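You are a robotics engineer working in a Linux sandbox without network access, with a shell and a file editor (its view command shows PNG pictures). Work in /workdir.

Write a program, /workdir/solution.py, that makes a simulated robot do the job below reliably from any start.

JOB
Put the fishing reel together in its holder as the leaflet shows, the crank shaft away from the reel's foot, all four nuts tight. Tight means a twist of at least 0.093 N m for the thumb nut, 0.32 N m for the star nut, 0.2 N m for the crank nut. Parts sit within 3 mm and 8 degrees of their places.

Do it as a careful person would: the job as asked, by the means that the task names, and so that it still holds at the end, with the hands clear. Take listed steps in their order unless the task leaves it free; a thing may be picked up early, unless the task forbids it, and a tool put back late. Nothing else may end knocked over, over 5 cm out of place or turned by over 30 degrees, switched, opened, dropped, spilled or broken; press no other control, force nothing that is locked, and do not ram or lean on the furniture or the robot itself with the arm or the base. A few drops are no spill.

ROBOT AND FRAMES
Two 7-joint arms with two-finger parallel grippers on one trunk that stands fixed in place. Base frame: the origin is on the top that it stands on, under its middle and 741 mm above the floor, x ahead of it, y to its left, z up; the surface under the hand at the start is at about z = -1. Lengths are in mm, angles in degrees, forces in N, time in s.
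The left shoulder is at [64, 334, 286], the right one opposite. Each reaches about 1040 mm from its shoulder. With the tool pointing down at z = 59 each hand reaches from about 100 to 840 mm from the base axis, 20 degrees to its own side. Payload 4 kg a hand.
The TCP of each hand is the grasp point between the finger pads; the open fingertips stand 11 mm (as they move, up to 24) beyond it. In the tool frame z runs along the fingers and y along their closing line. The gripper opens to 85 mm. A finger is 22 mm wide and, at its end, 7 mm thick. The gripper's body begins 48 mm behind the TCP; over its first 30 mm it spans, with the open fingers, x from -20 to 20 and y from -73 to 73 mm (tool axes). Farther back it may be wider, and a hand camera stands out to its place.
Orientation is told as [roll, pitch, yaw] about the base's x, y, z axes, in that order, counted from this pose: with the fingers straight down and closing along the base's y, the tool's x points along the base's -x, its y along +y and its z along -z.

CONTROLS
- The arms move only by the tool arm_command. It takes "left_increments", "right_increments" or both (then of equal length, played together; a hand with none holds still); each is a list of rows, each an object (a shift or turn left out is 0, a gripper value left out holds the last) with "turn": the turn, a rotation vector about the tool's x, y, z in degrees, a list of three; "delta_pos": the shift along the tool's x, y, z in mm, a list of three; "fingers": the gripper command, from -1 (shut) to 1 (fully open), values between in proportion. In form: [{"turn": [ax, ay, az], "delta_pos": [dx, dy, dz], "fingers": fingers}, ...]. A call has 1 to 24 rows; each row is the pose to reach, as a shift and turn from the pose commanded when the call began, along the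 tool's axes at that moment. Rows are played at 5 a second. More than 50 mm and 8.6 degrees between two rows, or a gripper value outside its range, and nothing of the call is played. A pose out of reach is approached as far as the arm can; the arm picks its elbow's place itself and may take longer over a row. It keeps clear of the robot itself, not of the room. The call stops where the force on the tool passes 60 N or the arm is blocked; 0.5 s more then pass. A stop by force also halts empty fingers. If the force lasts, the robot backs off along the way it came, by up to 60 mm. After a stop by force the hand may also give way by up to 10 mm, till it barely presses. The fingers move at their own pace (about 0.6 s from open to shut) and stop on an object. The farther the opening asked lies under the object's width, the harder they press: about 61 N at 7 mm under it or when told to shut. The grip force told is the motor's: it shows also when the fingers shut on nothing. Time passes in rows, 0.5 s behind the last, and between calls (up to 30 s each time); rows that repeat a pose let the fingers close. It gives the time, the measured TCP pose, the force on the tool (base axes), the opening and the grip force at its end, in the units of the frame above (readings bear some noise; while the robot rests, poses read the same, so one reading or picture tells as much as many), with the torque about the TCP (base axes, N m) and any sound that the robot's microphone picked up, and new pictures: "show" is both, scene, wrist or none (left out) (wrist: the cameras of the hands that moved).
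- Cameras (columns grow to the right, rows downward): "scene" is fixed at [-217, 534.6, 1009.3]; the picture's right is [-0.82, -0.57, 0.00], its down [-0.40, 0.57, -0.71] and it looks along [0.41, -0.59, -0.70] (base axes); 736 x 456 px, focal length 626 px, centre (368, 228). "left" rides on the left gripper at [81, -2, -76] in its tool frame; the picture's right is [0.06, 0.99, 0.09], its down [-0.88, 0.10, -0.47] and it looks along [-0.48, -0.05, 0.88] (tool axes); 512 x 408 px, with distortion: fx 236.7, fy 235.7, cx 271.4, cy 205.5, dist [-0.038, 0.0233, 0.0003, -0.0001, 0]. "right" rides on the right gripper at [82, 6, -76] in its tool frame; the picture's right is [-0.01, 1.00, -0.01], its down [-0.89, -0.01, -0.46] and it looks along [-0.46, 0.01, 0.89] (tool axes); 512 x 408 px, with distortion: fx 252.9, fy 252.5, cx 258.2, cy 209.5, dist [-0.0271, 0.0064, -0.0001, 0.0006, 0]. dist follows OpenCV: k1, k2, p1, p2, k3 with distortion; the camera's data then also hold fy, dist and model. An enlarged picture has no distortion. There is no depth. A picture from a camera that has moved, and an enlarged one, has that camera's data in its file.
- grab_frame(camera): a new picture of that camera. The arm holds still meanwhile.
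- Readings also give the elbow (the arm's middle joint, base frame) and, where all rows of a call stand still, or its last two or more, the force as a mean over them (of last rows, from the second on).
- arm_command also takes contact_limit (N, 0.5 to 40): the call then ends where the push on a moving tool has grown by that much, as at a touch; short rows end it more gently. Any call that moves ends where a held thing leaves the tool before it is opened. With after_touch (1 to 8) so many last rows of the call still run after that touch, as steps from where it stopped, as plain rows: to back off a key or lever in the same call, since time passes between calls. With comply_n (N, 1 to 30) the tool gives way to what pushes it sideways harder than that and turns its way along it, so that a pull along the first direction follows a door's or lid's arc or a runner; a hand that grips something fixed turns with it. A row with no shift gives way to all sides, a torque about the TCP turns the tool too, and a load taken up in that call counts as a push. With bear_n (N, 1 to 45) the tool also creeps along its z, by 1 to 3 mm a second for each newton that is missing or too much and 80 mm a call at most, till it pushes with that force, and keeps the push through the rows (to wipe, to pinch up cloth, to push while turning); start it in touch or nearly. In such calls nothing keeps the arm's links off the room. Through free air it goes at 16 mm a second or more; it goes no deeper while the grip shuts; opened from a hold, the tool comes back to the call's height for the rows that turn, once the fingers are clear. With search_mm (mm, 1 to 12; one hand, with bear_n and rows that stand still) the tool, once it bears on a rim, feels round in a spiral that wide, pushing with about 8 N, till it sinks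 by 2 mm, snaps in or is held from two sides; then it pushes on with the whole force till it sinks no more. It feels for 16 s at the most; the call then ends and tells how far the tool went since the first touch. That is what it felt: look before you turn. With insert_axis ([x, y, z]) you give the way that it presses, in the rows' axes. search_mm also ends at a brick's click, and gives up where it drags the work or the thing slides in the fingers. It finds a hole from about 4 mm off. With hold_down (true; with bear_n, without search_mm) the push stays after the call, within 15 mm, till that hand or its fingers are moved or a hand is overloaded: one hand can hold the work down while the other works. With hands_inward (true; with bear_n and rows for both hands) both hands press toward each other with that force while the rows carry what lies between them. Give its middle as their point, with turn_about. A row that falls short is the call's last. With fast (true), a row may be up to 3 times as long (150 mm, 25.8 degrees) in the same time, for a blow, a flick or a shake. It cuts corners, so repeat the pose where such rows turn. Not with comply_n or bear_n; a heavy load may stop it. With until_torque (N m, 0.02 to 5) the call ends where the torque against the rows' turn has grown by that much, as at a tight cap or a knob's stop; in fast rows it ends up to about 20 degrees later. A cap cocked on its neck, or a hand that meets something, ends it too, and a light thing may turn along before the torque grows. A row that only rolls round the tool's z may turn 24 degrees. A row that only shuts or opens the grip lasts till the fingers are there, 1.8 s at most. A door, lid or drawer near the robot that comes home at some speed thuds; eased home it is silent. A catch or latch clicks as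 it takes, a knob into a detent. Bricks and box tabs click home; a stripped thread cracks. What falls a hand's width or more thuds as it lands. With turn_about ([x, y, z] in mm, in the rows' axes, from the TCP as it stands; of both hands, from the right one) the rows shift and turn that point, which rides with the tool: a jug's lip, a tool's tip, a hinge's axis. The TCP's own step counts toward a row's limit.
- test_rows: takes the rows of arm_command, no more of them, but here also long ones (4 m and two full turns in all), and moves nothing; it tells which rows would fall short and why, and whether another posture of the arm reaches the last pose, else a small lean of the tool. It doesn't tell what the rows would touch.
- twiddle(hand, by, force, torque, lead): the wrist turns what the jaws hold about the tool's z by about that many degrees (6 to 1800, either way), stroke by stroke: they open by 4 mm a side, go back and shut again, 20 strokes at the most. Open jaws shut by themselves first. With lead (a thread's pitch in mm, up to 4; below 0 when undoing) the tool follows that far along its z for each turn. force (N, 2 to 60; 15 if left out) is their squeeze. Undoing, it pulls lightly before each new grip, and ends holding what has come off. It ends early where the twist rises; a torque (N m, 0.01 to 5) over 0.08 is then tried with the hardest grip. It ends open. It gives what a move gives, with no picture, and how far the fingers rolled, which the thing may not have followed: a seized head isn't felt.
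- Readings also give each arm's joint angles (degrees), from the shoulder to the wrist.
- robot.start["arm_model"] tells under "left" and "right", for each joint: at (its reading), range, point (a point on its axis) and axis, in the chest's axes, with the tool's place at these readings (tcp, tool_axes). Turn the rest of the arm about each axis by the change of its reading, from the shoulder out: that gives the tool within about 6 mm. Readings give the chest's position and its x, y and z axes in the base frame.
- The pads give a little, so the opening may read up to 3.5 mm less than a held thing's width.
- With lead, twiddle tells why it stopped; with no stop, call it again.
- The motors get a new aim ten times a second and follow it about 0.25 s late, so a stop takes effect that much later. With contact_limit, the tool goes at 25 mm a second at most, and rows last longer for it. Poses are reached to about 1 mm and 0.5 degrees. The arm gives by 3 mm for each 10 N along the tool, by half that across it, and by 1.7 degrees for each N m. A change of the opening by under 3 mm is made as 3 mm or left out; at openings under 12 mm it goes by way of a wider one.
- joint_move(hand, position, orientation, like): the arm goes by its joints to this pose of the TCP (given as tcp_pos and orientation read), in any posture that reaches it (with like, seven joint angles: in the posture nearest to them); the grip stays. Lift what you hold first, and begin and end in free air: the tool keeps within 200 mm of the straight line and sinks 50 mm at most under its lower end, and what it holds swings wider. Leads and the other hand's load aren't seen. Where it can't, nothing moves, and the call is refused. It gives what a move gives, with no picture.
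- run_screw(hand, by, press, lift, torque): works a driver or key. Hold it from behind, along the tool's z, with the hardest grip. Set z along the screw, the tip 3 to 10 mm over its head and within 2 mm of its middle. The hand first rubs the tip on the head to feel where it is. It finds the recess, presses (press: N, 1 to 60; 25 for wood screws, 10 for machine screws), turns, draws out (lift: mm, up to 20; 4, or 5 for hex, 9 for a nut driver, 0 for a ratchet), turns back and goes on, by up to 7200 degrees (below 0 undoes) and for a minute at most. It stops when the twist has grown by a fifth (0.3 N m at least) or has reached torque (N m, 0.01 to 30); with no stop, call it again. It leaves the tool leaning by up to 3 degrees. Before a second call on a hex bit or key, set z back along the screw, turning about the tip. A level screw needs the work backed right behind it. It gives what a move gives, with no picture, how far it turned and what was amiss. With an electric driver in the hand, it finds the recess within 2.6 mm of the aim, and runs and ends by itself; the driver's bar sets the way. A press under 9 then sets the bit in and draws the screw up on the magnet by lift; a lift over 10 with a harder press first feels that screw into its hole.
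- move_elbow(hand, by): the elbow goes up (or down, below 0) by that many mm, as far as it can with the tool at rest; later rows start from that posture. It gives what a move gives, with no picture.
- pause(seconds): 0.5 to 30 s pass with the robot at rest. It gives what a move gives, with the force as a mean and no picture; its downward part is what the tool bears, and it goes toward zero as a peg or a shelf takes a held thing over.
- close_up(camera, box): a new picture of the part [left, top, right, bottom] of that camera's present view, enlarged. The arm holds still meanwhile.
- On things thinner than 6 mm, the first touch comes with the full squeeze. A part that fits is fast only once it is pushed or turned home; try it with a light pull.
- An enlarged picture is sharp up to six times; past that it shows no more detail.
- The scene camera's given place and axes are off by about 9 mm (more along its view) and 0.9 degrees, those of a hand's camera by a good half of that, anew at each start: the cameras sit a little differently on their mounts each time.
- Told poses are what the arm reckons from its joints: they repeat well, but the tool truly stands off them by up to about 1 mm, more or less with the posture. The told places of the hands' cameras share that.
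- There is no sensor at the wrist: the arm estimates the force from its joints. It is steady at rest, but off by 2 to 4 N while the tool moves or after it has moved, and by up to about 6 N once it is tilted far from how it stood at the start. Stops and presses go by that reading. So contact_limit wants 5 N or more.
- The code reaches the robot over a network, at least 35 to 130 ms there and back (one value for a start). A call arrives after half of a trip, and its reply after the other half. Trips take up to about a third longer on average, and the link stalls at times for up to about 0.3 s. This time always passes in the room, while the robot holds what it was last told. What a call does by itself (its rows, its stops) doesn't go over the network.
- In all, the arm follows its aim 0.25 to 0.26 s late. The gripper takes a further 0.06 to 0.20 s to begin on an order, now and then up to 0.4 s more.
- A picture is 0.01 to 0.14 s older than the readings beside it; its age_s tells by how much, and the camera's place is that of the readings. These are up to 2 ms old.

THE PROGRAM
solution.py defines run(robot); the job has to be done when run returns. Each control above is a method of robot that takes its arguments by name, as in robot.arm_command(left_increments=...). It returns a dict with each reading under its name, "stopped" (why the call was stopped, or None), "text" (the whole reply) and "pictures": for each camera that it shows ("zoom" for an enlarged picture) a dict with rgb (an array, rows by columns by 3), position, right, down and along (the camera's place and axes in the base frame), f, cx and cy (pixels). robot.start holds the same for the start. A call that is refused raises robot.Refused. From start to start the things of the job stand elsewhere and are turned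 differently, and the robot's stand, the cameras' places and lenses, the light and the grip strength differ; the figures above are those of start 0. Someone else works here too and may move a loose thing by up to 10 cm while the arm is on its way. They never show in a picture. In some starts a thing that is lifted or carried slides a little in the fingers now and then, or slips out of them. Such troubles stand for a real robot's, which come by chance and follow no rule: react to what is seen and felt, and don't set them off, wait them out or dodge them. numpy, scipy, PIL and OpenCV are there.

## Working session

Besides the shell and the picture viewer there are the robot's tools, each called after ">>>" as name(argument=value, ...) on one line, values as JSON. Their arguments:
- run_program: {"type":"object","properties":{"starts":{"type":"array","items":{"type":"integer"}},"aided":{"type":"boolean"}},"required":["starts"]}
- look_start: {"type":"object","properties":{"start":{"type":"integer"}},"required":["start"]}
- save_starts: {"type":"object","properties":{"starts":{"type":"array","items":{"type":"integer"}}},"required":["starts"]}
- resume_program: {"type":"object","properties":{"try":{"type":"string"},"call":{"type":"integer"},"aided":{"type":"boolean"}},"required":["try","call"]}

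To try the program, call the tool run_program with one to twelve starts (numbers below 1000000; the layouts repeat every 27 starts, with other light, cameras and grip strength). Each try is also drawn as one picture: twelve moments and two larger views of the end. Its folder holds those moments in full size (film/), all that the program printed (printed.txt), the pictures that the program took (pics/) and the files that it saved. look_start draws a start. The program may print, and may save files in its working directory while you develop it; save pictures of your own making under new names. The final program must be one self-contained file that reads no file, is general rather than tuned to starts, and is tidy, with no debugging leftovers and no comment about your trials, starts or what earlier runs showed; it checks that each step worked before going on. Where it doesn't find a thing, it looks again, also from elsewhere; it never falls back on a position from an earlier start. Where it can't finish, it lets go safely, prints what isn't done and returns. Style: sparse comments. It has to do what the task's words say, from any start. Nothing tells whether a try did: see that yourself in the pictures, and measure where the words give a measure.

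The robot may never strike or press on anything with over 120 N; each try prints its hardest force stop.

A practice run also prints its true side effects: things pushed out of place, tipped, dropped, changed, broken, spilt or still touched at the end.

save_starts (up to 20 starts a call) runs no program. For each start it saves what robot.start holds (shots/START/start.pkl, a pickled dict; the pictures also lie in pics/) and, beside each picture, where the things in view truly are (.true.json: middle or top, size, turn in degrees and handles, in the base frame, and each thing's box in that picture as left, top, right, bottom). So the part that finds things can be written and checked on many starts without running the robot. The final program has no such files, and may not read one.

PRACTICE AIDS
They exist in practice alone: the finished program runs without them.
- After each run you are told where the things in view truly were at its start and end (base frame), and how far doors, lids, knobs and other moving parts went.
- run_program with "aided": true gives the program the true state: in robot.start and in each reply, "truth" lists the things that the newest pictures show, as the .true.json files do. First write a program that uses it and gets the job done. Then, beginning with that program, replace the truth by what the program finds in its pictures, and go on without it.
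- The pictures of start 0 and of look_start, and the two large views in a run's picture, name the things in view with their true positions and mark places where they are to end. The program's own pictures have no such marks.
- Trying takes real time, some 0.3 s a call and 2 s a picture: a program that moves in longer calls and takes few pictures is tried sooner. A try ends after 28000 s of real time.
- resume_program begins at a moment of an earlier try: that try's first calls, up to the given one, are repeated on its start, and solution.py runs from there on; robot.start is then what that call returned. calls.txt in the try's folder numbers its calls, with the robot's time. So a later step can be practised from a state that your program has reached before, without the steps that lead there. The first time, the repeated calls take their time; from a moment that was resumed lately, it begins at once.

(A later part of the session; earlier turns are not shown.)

```bash
cd /workdir && cat src/j_assembly.py dev/devlog.py dev/resume.py dev/x1.py build.py tmp/off.py tmp/ev.sh tmp/ed.py
```

```text
from i_handling import *  #DEV


# ---------------------------------------------------------------- putting the reel together

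class Step:
    """A part goes on at height entry and comes to rest at seat. A nut is then screwed
    down by six turns of its pitch, and tightened to twist (N m)."""

    def __init__(self, kind, at, entry, seat, yaw=0, pitch=0, twist=0):
        self.kind, self.at, self.entry, self.seat, self.yaw = kind, at, entry, seat, yaw
        self.pitch, self.twist = pitch, twist
        self.home = seat - 6 * pitch
        self.opening = 56 if kind is STAR_NUT else kind.width + 9


STEPS = [
    Step(PILLAR, ROD_A, 96, 20), Step(PILLAR, ROD_B, 96, 20), Step(PILLAR, PIN, 34, 20),
    Step(SPOOL, (0, 0), 18, 7.5),
    Step(PLATE, (0, 0), 96, 60.3),
    Step(SMALL_GEAR, (0, 0), 78, 65.5, yaw=15), Step(LARGE_GEAR, SHAFT, 124, 65.5, yaw=90),
    Step(COLLAR, SHAFT, 124, 74.5),
    Step(COVER, (0, 0), 96, 65.5),
    Step(THUMB_NUT, ROD_A, 96, 88, pitch=0.8, twist=0.3), Step(THUMB_NUT, ROD_B, 96, 88, pitch=0.8, twist=0.3),
    Step(STAR_NUT, SHAFT, 124, 101.2, pitch=1.25, twist=0.8),
    Step(CRANK, SHAFT, 124, 105.8),
    Step(CRANK_NUT, SHAFT, 124, 121.3, pitch=1.25, twist=0.5),
]
OFFSETS = [0 * Z, 0 * Z, *1.1 * heading(np.array([0, 180, 90, 270])), *2 * heading(np.arange(0, 360, 60))]


class Fitter(Handler):
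    def measure_reel(self, arm):
        """Follows the reel, which has some play in its holder."""
        view = self.look(arm, apply(self.frame, 0.5 * self.reel_top * Z), 72, self.reel)
        view.screens += [Body(arm.load.shape, view.tool @ arm.load.T)] if arm.load else []
        parts = [part for part in self.reel if part.kind in (FRAME, PLATE, COVER)]
        pairs = [(view.behind([Body(p.shape, self.frame @ p.T) for p in self.reel if p is not part]), part.shape)
                 for part in parts]
        results = []
        for yaw in (0, 4, -4, 8, -8):
            results.append(fit(pairs, lambda x: [nudge(self.frame, x) @ part.T for part in parts],
                               (1, 1, 0.3, 0.05, 0.05, 2), (2.5, 1.2, 0.7), (0, 0, 0, 0, 0, yaw)))
            if results[-1][1] > 0.6:
                break
        x, quality = max(results, key=lambda result: result[1])
        log('  reel', x, quality, truly(FRAME, nudge(self.frame, x)))  #LOG
        if quality > 0.3:
            self.frame = nudge(self.frame, x)

    def insert(self, arm, step, seat):
        def held(height, offset=0 * Z):
            return pose(offset) @ self.frame @ up(height - step.seat) @ seat @ inv(arm.load.T)

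        if step.at == SHAFT or step.kind is SMALL_GEAR:
            plate = next(part for part in self.reel if part.kind is PLATE)
            seat = pose((apply(plate.T, (*step.at, 0)) - seat[:3, 3]) * FLAT) @ seat
        self.send(arm, held(self.reel_top + 14))
        for offset in OFFSETS:
            for height in (step.entry + 8, step.entry + 3):
                self.measure_load(arm)
                self.measure_reel(arm)
                if not arm.line(held(height, offset), 6, rest=True):
                    raise Trouble("the %s did not get over its place" % step.kind.name)
            log('  aimed', six(inv(self.frame @ seat) @ arm.T @ arm.load.T))  #LOG
            legs = [(step.entry - 5, 1), (step.seat + 4, 3)] if step.entry > step.seat + 12 else []
            touched = any(arm.feel(held(height, offset), pace) for height, pace in legs + [(step.seat - 4, 1)])
            depth = (inv(self.frame) @ arm.T @ arm.load.T)[2, 3] - step.seat
            log('  down', touched, depth, six(inv(self.frame @ seat) @ arm.T @ arm.load.T), arm.force, 'RETRY' if depth > 1.5 else '')  #LOG
            self.measure_load(arm)
            if (inv(self.frame) @ arm.T @ arm.load.T)[2, 3] < step.seat + 1.5:
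                return
            arm.line(held(step.entry + 8, offset), 5, rest=True)
        arm.line(held(self.reel_top + 14), 6)
        raise Trouble("the %s did not go on" % step.kind.name)

    def screw(self, arm, step, turned=0):
        """Runs the nut down in strokes of the wrist, then tightens it in small turns."""
        kind, centre, idle, felt = step.kind, up(step.pitch * turned / 360) @ arm.aim, [], []

        def room():
            return arm.coordinates(arm.aim)[6] + STROKE

        def regrip(width):
            arm.grip(step.opening)
            idle.append(arm.twist)
            arm.roll(-60 * ((2 * STROKE + 10 - room()) // 60))
            sunk = step.pitch * min(turned / 360, 6)
            arm.line(tool(centre[:3, 3] - sunk * Z, bearing(-arm.aim[:, 0])), rest=True)
            idle.append(arm.twist)
            arm.grip(width)
            if arm.width < kind.width - 2.8 and not width:
                raise Trouble("the %s is not between the fingers" % kind.name)

        arm.load = None
        while turned < 1980:
            before = room()
            arrived = arm.roll(min(before, 2000 - turned), until_torque=0.3)
            turned += max(before - room(), 20)
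            log('   stroke', turned, arrived, arm.twist, arm.width, arm.force, arm.joints[2])  #LOG
            if not arrived and arm.twist > 0.25:
                break
            regrip(kind.width - 3)
        regrip(0)
        while turned < 3400:
            lack = step.twist - np.mean(felt[-3:] or 0)
            if lack < 0 and len(felt) >= 3:
                return
            if len(felt) > 25 and np.mean(felt[-12:]) > 0.55 * step.twist:
                return
            if room() < 5:
                regrip(0)
            turn = np.clip(20 * min(lack, step.twist - np.mean(felt[-1:] or 0)) / step.twist, 2, 14)
            arm.play(2 * [arm.aim @ rz(turn)])
            turned += turn
            felt.append(arm.twist - np.mean(idle))
            log('   turn', turned, felt[-1], arm.force)  #LOG
        raise Trouble("the %s did not come tight" % kind.name)

    def inspect(self, arm, step, T):
        """The part as it is seen in its place, in the frame's axes; None if it is not there."""
        kind = step.kind
        for turn in (0, 70, 70):
            if turn:
                c = arm.coordinates(arm.aim)
                self.travel(arm, arm.placed([*c[:6], wrap(c[6] + turn, 240)]))
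            self.measure_reel(arm)
            view = self.look(arm, apply(self.frame @ T, kind.middle), kind.extent + 6)
            seen = locate([view], kind, self.frame @ T, 1.5)
            part = Thing(kind, inv(self.frame) @ seen.T)
            twisted = kind.period >= 180 and abs(wrap(bearing(part.T[:, 0]), kind.period)) > 6
            log('  seen', seen.score, change(T, part.T), truly(kind, seen.T)); snap('seen' + kind.name, view, [(kind.shape, seen.T)])  #LOG
            if likeness(view, kind.shape, seen.T) > FAINT and norm(change(T, part.T)[:3]) < 2.5 and not twisted:
                return part
        return None

    def mount(self, step):
        arm, seat = self.fetch(step)
        self.insert(arm, step, seat)
        if step.twist:
            self.screw(arm, step)
        self.release(arm, step.opening, max(self.reel_top - step.home, step.kind.height) - step.kind.floor + 16)
        arm.grip(60)
        part = self.inspect(arm, step, up(step.home - step.seat) @ seat)
        if not part:
            log('  UNSEEN')  #LOG
        self.reel.append(part or Thing(step.kind, up(step.home - step.seat) @ seat))
        self.wanted.remove(step.kind)

    def assemble(self, todo):
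        self.survey()
        attempts = 0
        while todo:
            log('STEP', len(STEPS) - len(todo), todo[0].kind.name); checkpoint(self, todo)  #LOG
            try:
                self.mount(todo[0])
                del todo[0]
                attempts = 0
            except Trouble as trouble:
                log('  TROUBLE', trouble)  #LOG
                self.recover()
                attempts += 1
                if attempts == 4:
                    raise


def run(robot):
    robot = Counted(robot)  #LOG
    todo = list(STEPS)
    fitter = Fitter(robot, [BLOCK] + [step.kind for step in STEPS])
    try:
        fitter.assemble(todo)
    except Trouble as trouble:
        print("Stopped: %s. Not fitted: %s." % (trouble, ", ".join(step.kind.name for step in todo)))
    for arm in sorted(fitter.arms, key=lambda arm: arm.T[2, 3]):
        fitter.park(arm, fitter.frame[:3, 3])
    log('END', time.process_time())  #LOG
import pickle, time, os
np.set_printoptions(precision=2, suppress=True, linewidth=200)
_LOG = open('log.txt', 'w'); _STATE = {'t': 0, 'n': 0}
def log(*a): print('[%d %.0f]' % (_STATE['n'], _STATE['t']), *[round(float(v), 2) if isinstance(v, float) else v for v in a], file=_LOG, flush=True)
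def six(T): return np.r_[T[:3, 3], turn_of(T)]
def note_reply(arm, reply):
    _STATE['t'] = reply['t']
    extra = [l for l in reply['text'].split('\n') if not l.startswith(('t:', 'left_', 'right_', 'chest', 'left joints', 'right joints'))]
    _STATE[arm.name] = arm
    if extra or reply['stopped']: log('    >', ' | '.join(extra).replace('the force on the tool changed by as much as was asked; the commanded pose now lies on the row\'s line, as far along as the tool got', 'TOUCH')[:300])
class Counted:
    def __init__(s, r): s.r = r; s.start = r.start; s.Refused = r.Refused; watch(r.start, True)
    def __getattr__(s, k):
        def f(**a):
            r = getattr(s.r, k)(**a); _STATE['n'] += 1
            if r.get('truth'): watch(r)
            return r
        return f
def snap(tag, view, items):
    k = 1.5
    im = cv2.resize((255 * (view.rgb / 255.) ** .8).astype('u1'), None, fx=k, fy=k, interpolation=cv2.INTER_CUBIC)
    for (shape, T), col in zip(items, [(255, 0, 0), (0, 255, 0), (255, 0, 255), (0, 255, 255)] * 9):
        for u, v in visible_edges(view, shape, T, 7)[1]:
            cv2.circle(im, (int(((u + .5) * k - .5) * 16), int(((v + .5) * k - .5) * 16)), 16, col, -1, cv2.LINE_AA, 4)
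    os.makedirs('snaps', exist_ok=True)
    cv2.imwrite('snaps/%04d_%s.jpg' % (_STATE['n'], tag.replace(' ', '_')), im[::-1, ::-1, ::-1])

def plain(o):
    if isinstance(o, View): return dict(_='view', rgb=o.rgb, f=o.f, centre=o.centre, told=o.told, T=o.T, cast=o.grey, tool=getattr(o, 'tool', None), screens=plain(o.screens))
    if isinstance(o, Thing): return dict(_='thing', name=o.kind.name, T=o.T)
    if isinstance(o, Body): return dict(_='body', T=o.T, shape={k: v for k, v in vars(o.shape).items() if k in ('tubes', 'blocks', 'corners')})
    if isinstance(o, dict): return {k: plain(v) for k, v in o.items()}
    if isinstance(o, (list, tuple)): return [plain(v) for v in o]
    return o
KEEP = False
def keep(tag, o):
    if KEEP: pickle.dump((tag, plain(o)), open('kept.pkl', 'ab'))

def checkpoint(b, todo):
    pickle.dump(plain(dict(frame=b.frame, table=b.table, holder=b.holder, leaflet=b.leaflet, reel=b.reel, loose=b.loose, scores=[t.score for t in b.loose], cartons=b.cartons, left=len(todo),
        arms=[dict(correction=a.correction, grey=a.grey, mount=a.mount, shoulder=a.shoulder, T=a.T, lens={k: a.lens[k] for k in ('f', 'cx', 'cy')}) for a in b.arms])), open('state_%d.pkl' % _STATE['n'], 'wb'))

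_SEEN = []
_NAMES = {'pillar': 'spacer pillar', 'spool': 'line spool', 'crank': 'double crank', 'block': 'spool block'}
def watch(r, quiet=False):
    truth = r.get('truth') or []
    _STATE['truth'] = truth = truth['things'] if isinstance(truth, dict) else truth
    hands = [a.T[:3, 3] for a in (_STATE.get('left'), _STATE.get('right')) if a is not None and getattr(a, 'load', None)]
    for t in truth:
        if 'centre' not in t: continue
        c = np.array(t['centre'])
        if not any(n == t['name'] and norm(c - p) < 4 for n, p in _SEEN) and not any(norm(c - h) < 45 for h in hands):
            if not quiet: log('      TRUE', t['name'], c, 'yaw', t.get('yaw'), 'tilt', t.get('tilt'), 'was', [p.tolist() for n, p in _SEEN if n == t['name'] and norm(c - p) < 110][-2:])
            _SEEN.append((t['name'], c))
def truly(kind, T):
    m = apply(T, kind.middle + (np.array([0, 5, 0]) if kind is FRAME else 0))
    c = [t for t in _STATE.get('truth', []) if t['name'] == _NAMES.get(kind.name, kind.name)]
    if not c: return ''
    t = min(c, key=lambda t: norm(t['centre'] - m))
    return '| true %s yaw %.0f tilt %s' % ((t['centre'] - m).round(1), wrap(t['yaw'] - bearing(T[:, 0]), kind.period or 1e-3), t['tilt'])

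def revive(robot, fn):
    s = pickle.load(open(fn, 'rb'))
    kinds = {k.name: k for k in globals().values() if isinstance(k, Kind)}
    def rich(o):
        if isinstance(o, list): return [rich(v) for v in o]
        if isinstance(o, dict) and o.get('_') == 'thing': return Thing(kinds[o['name']], o['T'])
        if isinstance(o, dict) and o.get('_') == 'body':
            sh = Shape(); vars(sh).update(o['shape']); return Body(sh, o['T'])
        return o
    todo = STEPS[len(STEPS) - s['left']:]
    robot.start.setdefault('chest position', np.array([0, 0, s['arms'][0]['shoulder'][2]]))
    robot.start['arm_model'] = {n: {'point': [d['shoulder'] - robot.start['chest position']]} for n, d in zip(('left', 'right'), s['arms'])}
    b = Fitter(robot, [BLOCK] + [t.kind for t in todo])
    for a, d in zip(b.arms, s['arms']): a.correction, a.grey, a.mount = d['correction'], d['grey'], d['mount']
    for k in 'frame table holder leaflet reel loose cartons'.split(): setattr(b, k, rich(s[k]))
    for t, q in zip(b.loose, s['scores']): t.score = q
    b.cruise = 80
    return b, todo

def run(robot):
    robot = Counted(robot)
    import glob
    b, todo = revive(robot, sorted(glob.glob('/workdir/runs/020_start3/state_*.pkl'))[-1])
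    arm = b.arms[0]; T = arm.aim
    log(arm.joints, arm.posture(T), arm.elbow, b.arms[1].elbow, b.arms[1].T[:3, 3])
    def tryit(tag, T, j):
        try:
            arm.reach(T, j); log(tag, 'ok', arm.joints, change(T, arm.T)); return True
        except robot.Refused as e:
            log(tag, 'refused', e); return False
    n = int(abs(arm.joints[2]) / 28)
    for k in (n + .2, 8, 2, 1):
        if tryit('share %s' % k, T, arm.joints + (arm.posture(T) - arm.joints) / k): return
    for by in (20,):
        r = arm.read(robot.move_elbow(hand='left', by=by)); log('elbow', arm.joints, arm.elbow)
    if tryit('after elbow', T, arm.joints + (arm.posture(T) - arm.joints) / 3): return
    arm.roll(20 * np.sign(arm.joints[2])); log('rolled', arm.joints)
    tryit('after roll', arm.aim, arm.joints + (arm.posture(arm.aim) - arm.joints) / 3)
"""build.py [final] [extra files]: joins src/*.py into solution.py"""
import glob,sys,re
final='final' in sys.argv
extra=[a for a in sys.argv[1:] if a.endswith('.py')]
out=[]
for f in sorted(glob.glob('/workdir/src/?_*.py')):
    for l in open(f).read().rstrip('\n').split('\n'):
        if l.endswith('#DEV') or (final and l.endswith('#LOG')): continue
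        out.append(l)
s='\n'.join(out)+'\n'
if not final:
    s="import os\nos.environ['OPENBLAS_NUM_THREADS']='1'\n"+s+open('/workdir/dev/devlog.py').read()
for f in extra: s+=open(f).read()
open('/workdir/solution.py','w').write(s); compile(s,'solution.py','exec'); print(len(s.split('\n')),'lines')
from ld import *
import builtins,time
builtins.log=lambda *a: print(*[round(float(v), 2) if isinstance(v, float) else v for v in a]); builtins.six=lambda T: np.r_[T[:3,3],turn_of(T)]
builtins.note_reply=builtins.snap=builtins.keep=lambda *a,**k: None
from j_assembly import *
def offline(fn):
    s=rich(pickle.load(open(fn,'rb')))
    b=Fitter.__new__(Fitter); b.arms=[]
    for name,d in zip(('left','right'),s['arms']):
        a=Arm.__new__(Arm); vars(a).update(d); a.name=name; a.side=1 if name=='left' else -1; a.aim=a.T; a.load=a.load_seen=None; a.width=85
        a.lens['rgb']=np.zeros((408,512,3),'u1'); a.joints=a.posture(a.T)
        w=a.wrist(a.T); l=np.radians(a.joints[1]); a.elbow=a.shoulder+UPPER_ARM*(np.sin(l)*unit(w*FLAT)+np.cos(l)*Z)
        b.arms.append(a)
    for k in 'frame table holder leaflet reel loose cartons'.split(): setattr(b,k,s[k])
    for t,q in zip(b.loose,s['scores']): t.score=q
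    b.trunk=[Body(MAST,np.eye(4))]+[Body(COLUMN,pose(a.shoulder)) for a in b.arms]
    b.cruise=80; b.failed=[]; b.stands=[]; b.overviews=[]
    b.todo=STEPS[len(STEPS)-s['left']:]; b.wanted=[BLOCK]+[t.kind for t in b.todo]
    return b
#!/bin/bash
# notable events of runs
for d in "$@"; do echo "== $d"; grep -E "TROUBLE|RETRY|UNSEEN|tight route|relay|  > |END|TRUE|SLID" $d/log.txt | grep -v "TOUCH" | grep -vE "TRUE.*was \[\]" | cut -c1-${W:-190} | head -${N:-40}; done
def sub(fn,a,b):
    s=open(fn).read(); assert s.count(a)==1,(fn,a,s.count(a)); open(fn,'w').write(s.replace(a,b))
def between(fn,a,b,new):
    s=open(fn).read(); i=s.index(a); j=s.index(b,i) if b else len(s); open(fn,'w').write(s[:i]+new+s[j:])
```

```bash
cd /workdir && for s in 17 11 16; do grep -E "STEP|  over|  down|  seen" runs/020_start$s/log.txt | cut -c1-170 | sed -e 's/^\[[0-9]* [0-9]*\]//' | awk '/STEP/{printf "\n%s", $0; next} /over/{match($0,/ z [-0-9.]+/); printf " |%s", substr($0,RSTART,RLENGTH); next} /down/{printf " | down %s %s", $2,$3; next} /seen/{sub(/\| true.*/,""); printf " |%s", $0}'; done; echo; tail -30 runs/020_start17/log.txt | cut -c1-160
```

```text
 STEP 0 pillar | z 0.3 | down True -0.12 |   seen 0.74 [ 0.46  0.19  0.05 -0.02  0.06 -0.02] 
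 STEP 1 pillar | z 0.22 | down False 0.28 |   seen 0.75 [ 0.63  0.3   0.38 -0.02 -0.02 -0.01] 
 STEP 2 pillar | z 0.52 | down True 0.61 |   seen 0.54 [ 0.14 -0.26  0.3  -0.08 -0.02 -0.04] 
 STEP 3 spool | z -0.17 | down True 0.82 |   seen 0.71 [ 0.16  0.05  0.4  -0.15  0.15 -0.14] 
 STEP 4 bridge plate | z 0.54 | down True 0.54 |   seen 0.61 [ 0.68  0.15  0.18  0.08 -0.14  0.38] 
 STEP 5 small gear | z -0.19 | down True 0.29 |   seen 0.64 [ 0.85  0.75  1.11 -0.11  0.02 -0.23] 
 STEP 6 large gear | z 0.63 | down True 1.03 |   seen 0.58 [ 1.13  0.45  0.81  0.    0.02 -0.19] 
 STEP 7 drag collar | z 0.26 | down True 0.53 |   seen 0.4 [ 0.8   0.19  0.5  -0.24  0.04 -0.19] 
 STEP 8 gear cover | z -0.45 | down True 1.25 |   seen 0.73 [ 0.62  0.1   0.14  0.04 -0.04  0.16] 
 STEP 9 thumb nut | z -0.51 | down True -0.42 |   seen 0.63 [-0.55  1.7  -2.91 -0.06 -0.15 -0.  ]  |   seen 0.71 [-1.41 -0.23 -2.67  0.06 -0.03  0.06]  |   seen 0.61 [ 0.14 -1.28 -1.22  0.45  0.53  0.08] 
 STEP 10 thumb nut | z -0.84 | down True -0.88 |   seen 0.51 [ 1.69 -0.82 -2.22  0.06  0.24 -0.08]  |   seen 0.69 [-0.72 -1.44 -2.53 -0.02 -0.15  0.1 ]  |   seen 0.63 [ 1.04 -2.19 -2.71  0.1   0.22 -0.09] 
 STEP 11 star nut | z 0.06 | down True -0.37 |   seen 0.65 [ 1.08 -0.05  0.14 -0.13  0.26 20.17] 
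 STEP 12 crank | z 0.25 | down False -0.62 |   seen 0.6 [ 1.27  0.12 -0.12 -0.2   0.13 -0.53] 
 STEP 13 crank nut | z -2.97 | down False -0.15 |   seen 0.45 [-0.04  0.47 -1.15  0.23  0.09  0.14] 
 STEP 0 pillar | z 1.42 | down True 0.97 |   seen 0.46 [-0.02 -0.43  0.19 -0.1  -0.02 -0.06] 
 STEP 1 pillar | z 0.6 | down True 0.58 |   seen 0.52 [ 0.38  0.03  0.32 -0.03  0.01 -0.01] 
 STEP 2 pillar | z 0.13 | down True 0.06 |   seen 0.49 [ 0.68  0.03 -0.03 -0.04  0.05  0.01] 
 STEP 3 spool | z 0.02 | down True 0.86 |   seen 0.68 [-0.36  0.15  0.31 -0.04  0.15  0.03] 
 STEP 4 bridge plate | z 0.41 | down True 0.66 |   seen 0.75 [ 0.54 -0.33  0.64 -0.24 -0.03  0.17] 
 STEP 5 small gear | z 0.53 | down True 1.53 | down True 1.57 | down True 1.73 | down True 1.83 | down True 1.48 |   seen 0.61 [-0.    0.72  1.1  -0.14 -0.01  0.26] 
 STEP 6 large gear | z -0.11 | down True 1.17 |   seen 0.6 [ 1.26 -0.14  1.39 -0.17  0.01  0.12] 
 STEP 7 drag collar | z 0.28 | down True 0.99 |   seen 0.53 [ 0.83  0.28  1.08 -0.13 -0.01 -0.07] 
 STEP 8 gear cover | z 0.04 | down True 1.05 |   seen 0.71 [ 0.27  0.51  1.14  0.27 -0.15 -0.81] 
 STEP 9 thumb nut | z -0.09 | down True 0.74 |   seen 0.66 [-1.84  1.79 -1.56 -0.04 -0.08 -0.05]  |   seen 0.67 [-1.84 -0.71 -1.73  0.04 -0.02  0.02]  |   seen 0.65 [ 0.35 -1.2  -1.61  0.08  0.01  0.06] 
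 STEP 10 thumb nut | z 0.18 | z -0.53 | down True 0.81 |   seen 0.55 [ 1.   -1.5  -1.91  0.06  0.03  0.05]  |   seen 0.68 [-1.64  0.17 -1.37 -0.12 -0.02 -0.03] 
 STEP 11 star nut | z 0.26 | z 0.91 | down True 1.65 | down True 1.89 | down True 2.01 | down True 1.76 | down True 2.01 | down True 2.19 | down True 24.42 | down True 2.1 | down True 1.9 | down True 1.88 | down True 24.56 | down True 24.61
 STEP 11 star nut | z 0.63 | down True 2.18 | down True 2.03 | down True 2.21 | down True 1.97 | down True 1.77 | down True 24.6 | down True 24.36 | down True 1.85 | down True 1.65 | down True 1.99 | down True 24.68 | down True 24.37
 STEP 11 star nut | z 0.21 | down True 1.55 | down True 1.71 | down True 1.81 | down True 1.74 | down True 1.61 | down True 1.66 | down True 24.2 | down True 1.74 | down True 1.48 |   seen 0.66 [ 0.94 -0.52  1.67 -0.01 -0.03 23.99] 
 STEP 12 crank | z 0.45 | z 0.51 | down True 1.34 |   seen 0.56 [ 0.82 -0.32  0.99 -0.12  0.03  0.08] 
 STEP 13 crank nut | z -0.09 | down False -0.0 | down True 3.24 | down True 5.32 | down True 4.03 | down True 3.89 | down True 5.23 | down True 5.35 | down True 2.24 | down True 2.17 | down True 2.27 | down True 4.3 | down True 4.37
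 STEP 13 crank nut | z 1.3 | down True 3.24 | down True 2.4 | down True 4.75 | down True 2.53 | down True 2.67 | down True 2.38 | down True 4.63 | down True 2.12 |   seen 0.48 [-0.44  0.   -0.66 -0.11 -0.09  0.12] 
 STEP 0 pillar | z 1.66 | down False 1.32 |   seen 0.68 [ 0.66  0.01  0.6   0.11  0.04 -0.06] 
 STEP 1 pillar | z 0.22 | down True 0.4 |   seen 0.46 [-0.03  0.54  0.43  0.07 -0.01 -0.02] 
 STEP 2 pillar | z 0.34 | z -0.18 | down False 0.16 |   seen 0.52 [ 0.72 -0.34  0.43  0.04 -0.02 -0.01] 
 STEP 3 spool | z 3.4 | down True 0.83 |   seen 0.67 [ 0.05  0.11  0.36 -0.01 -0.23  0.13] 
 STEP 4 bridge plate | z 0.09 | down True 0.27 |   seen 0.55 [-0.13  0.46  0.26 -0.04 -0.03 -0.33] 
 STEP 5 small gear | z 1.24 | down False 1.52 | down False 1.49 |   seen 0.61 [-0.55  0.51  0.98 -0.08 -0.09 -0.53] 
 STEP 6 large gear | z 0.57 | down True 0.91 |   seen 0.61 [-0.44  0.99  1.24 -0.19 -0.05  0.08] 
 STEP 7 drag collar | z 0.49 | down False 0.63 |   seen 0.35 [ 0.32  0.66  0.72 -0.2  -0.03  0.09] 
 STEP 8 gear cover | z -0.03 | down True -0.02 |   seen 0.7 [-0.08  0.24  0.42 -0.06 -0.07 -0.47] 
 STEP 9 thumb nut | z -1.25 | down False -0.66 |   seen 0.55 [-1.07  2.52 -3.14 -0.24 -0.11  0.23]  |   seen 0.66 [-1.91  0.26 -3.18  0.03 -0.15 -0.17]  |   seen 0.58 [ 0.38 -1.53 -3.   -0.   -0.08 -0.07] 
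 STEP 10 thumb nut | z -0.0 | z 13.51 | z 12.78 | down True -0.69 |   seen 0.45 [ 1.57  0.43 -1.28  0.14  0.28  0.15] 
 STEP 11 star nut | z 0.88 | z -0.2 | down True 0.78 |   seen 0.62 [-0.23  0.35  0.64 -0.4   0.3  21.33] 
 STEP 12 crank | z 0.16 | down True 0.69 |   seen 0.49 [ 0.39  0.14  0.32 -0.2   0.02 -0.32] 
 STEP 13 crank nut | z -1.54 | z 1.1 | down True 3.1 | down True 2.59 | down True 2.02 |   seen 0.45 [-0.52  0.6  -0.69  0.1   0.16  0.07] 
[829 1195]       TRUE crank nut [328. -61. 144.] yaw 29.0 tilt 0 was [[328.0, -60.0, 179.0]]
[829 1199]    stroke 230.96 True -0.02 20.2 [-1.7  1.3  2.3] -80.3
[834 1210]    stroke 471.18 True 0.05 20.2 [-4.6 -0.7  0.4] -77.2
[839 1217]       TRUE drag collar [331. -62. 101.] yaw 8.0 tilt 1 was [[328.0, -65.0, 100.0], [327.0, -61.0, 100.0]]
[839 1221]    stroke 711.25 True 0.02 19.4 [-5.3  1.2  0.3] -72.4
[844 1232]    stroke 951.18 True -0.02 20.2 [-3.8  1.1 -0.5] -74.1
[849 1243]    stroke 1191.32 True -0.04 19.4 [-3.   0.1  1.2] -75.9
[854 1257]    stroke 1431.34 True 0.01 19.4 [-4.5  0.3  1.1] -72.8
[855 1257]       TRUE crank nut [329. -63. 140.] yaw -95.0 tilt 0 was [[328.0, -60.0, 179.0], [328.0, -61.0, 144.0]]
[859 1268]    stroke 1671.3 True 0.05 19.4 [-3.9 -0.3  0.3] -76.1
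[864 1279]    stroke 1911.36 True -0.04 19.4 [-2.6  1.9  1. ] -74.5
[869 1289]    stroke 2000.0 True 0.11 19.4 [ 2.1 -1.5 -0.5] 8.1
[878 1299]    turn 2014.0 0.02 [ 1.1  0.5 -0.8]
[879 1300]    turn 2028.0 0.06 [ 0.4 -1.9  1.3]
[880 1301]    turn 2042.0 0.01 [ 2.2 -1.3 -0.2]
[881 1302]    turn 2056.0 0.01 [ 0.7  0.8 -0.8]
[882 1303]    turn 2070.0 0.03 [ 2.3 -0.3 -0.2]
[883 1304]    turn 2084.0 0.09 [ 0.4 -1.6  0.6]
[884 1304]    turn 2098.0 -0.1 [-0.1 -1.   1.7]
[885 1306]    turn 2112.0 -0.08 [-0.6 -1.   1.6]
[886 1306]    turn 2126.0 0.04 [-0.4 -3.  -0.5]
[887 1307]    turn 2140.0 0.03 [-0.6  0.5 -0.2]
[888 1308]    turn 2154.0 -0.03 [-2.5 -1.1  0.9]
[889 1309]    turn 2168.0 0.23 [-3.  -1.4 -0.4]
[890 1310]    turn 2178.88 0.31 [-4.3 -1.2  1.5]
[891 1311]    turn 2186.56 0.64 [-3.2 -0.3  0.1]
[892 1312]    turn 2188.56 0.64 [-4.3 -2.6 -1. ]
[896 1317]   reel [-0.7   0.06  0.23 -0.01  0.02  2.03] 0.58 | true [ 0.1 -0.4  0.7] yaw -2 tilt 0
[897 1317]   seen 0.45 [-0.04  0.47 -1.15  0.23  0.09  0.14] | true [-0.7  0.2  1.5] yaw -0 tilt 0
[901 1327] END 43.46
```

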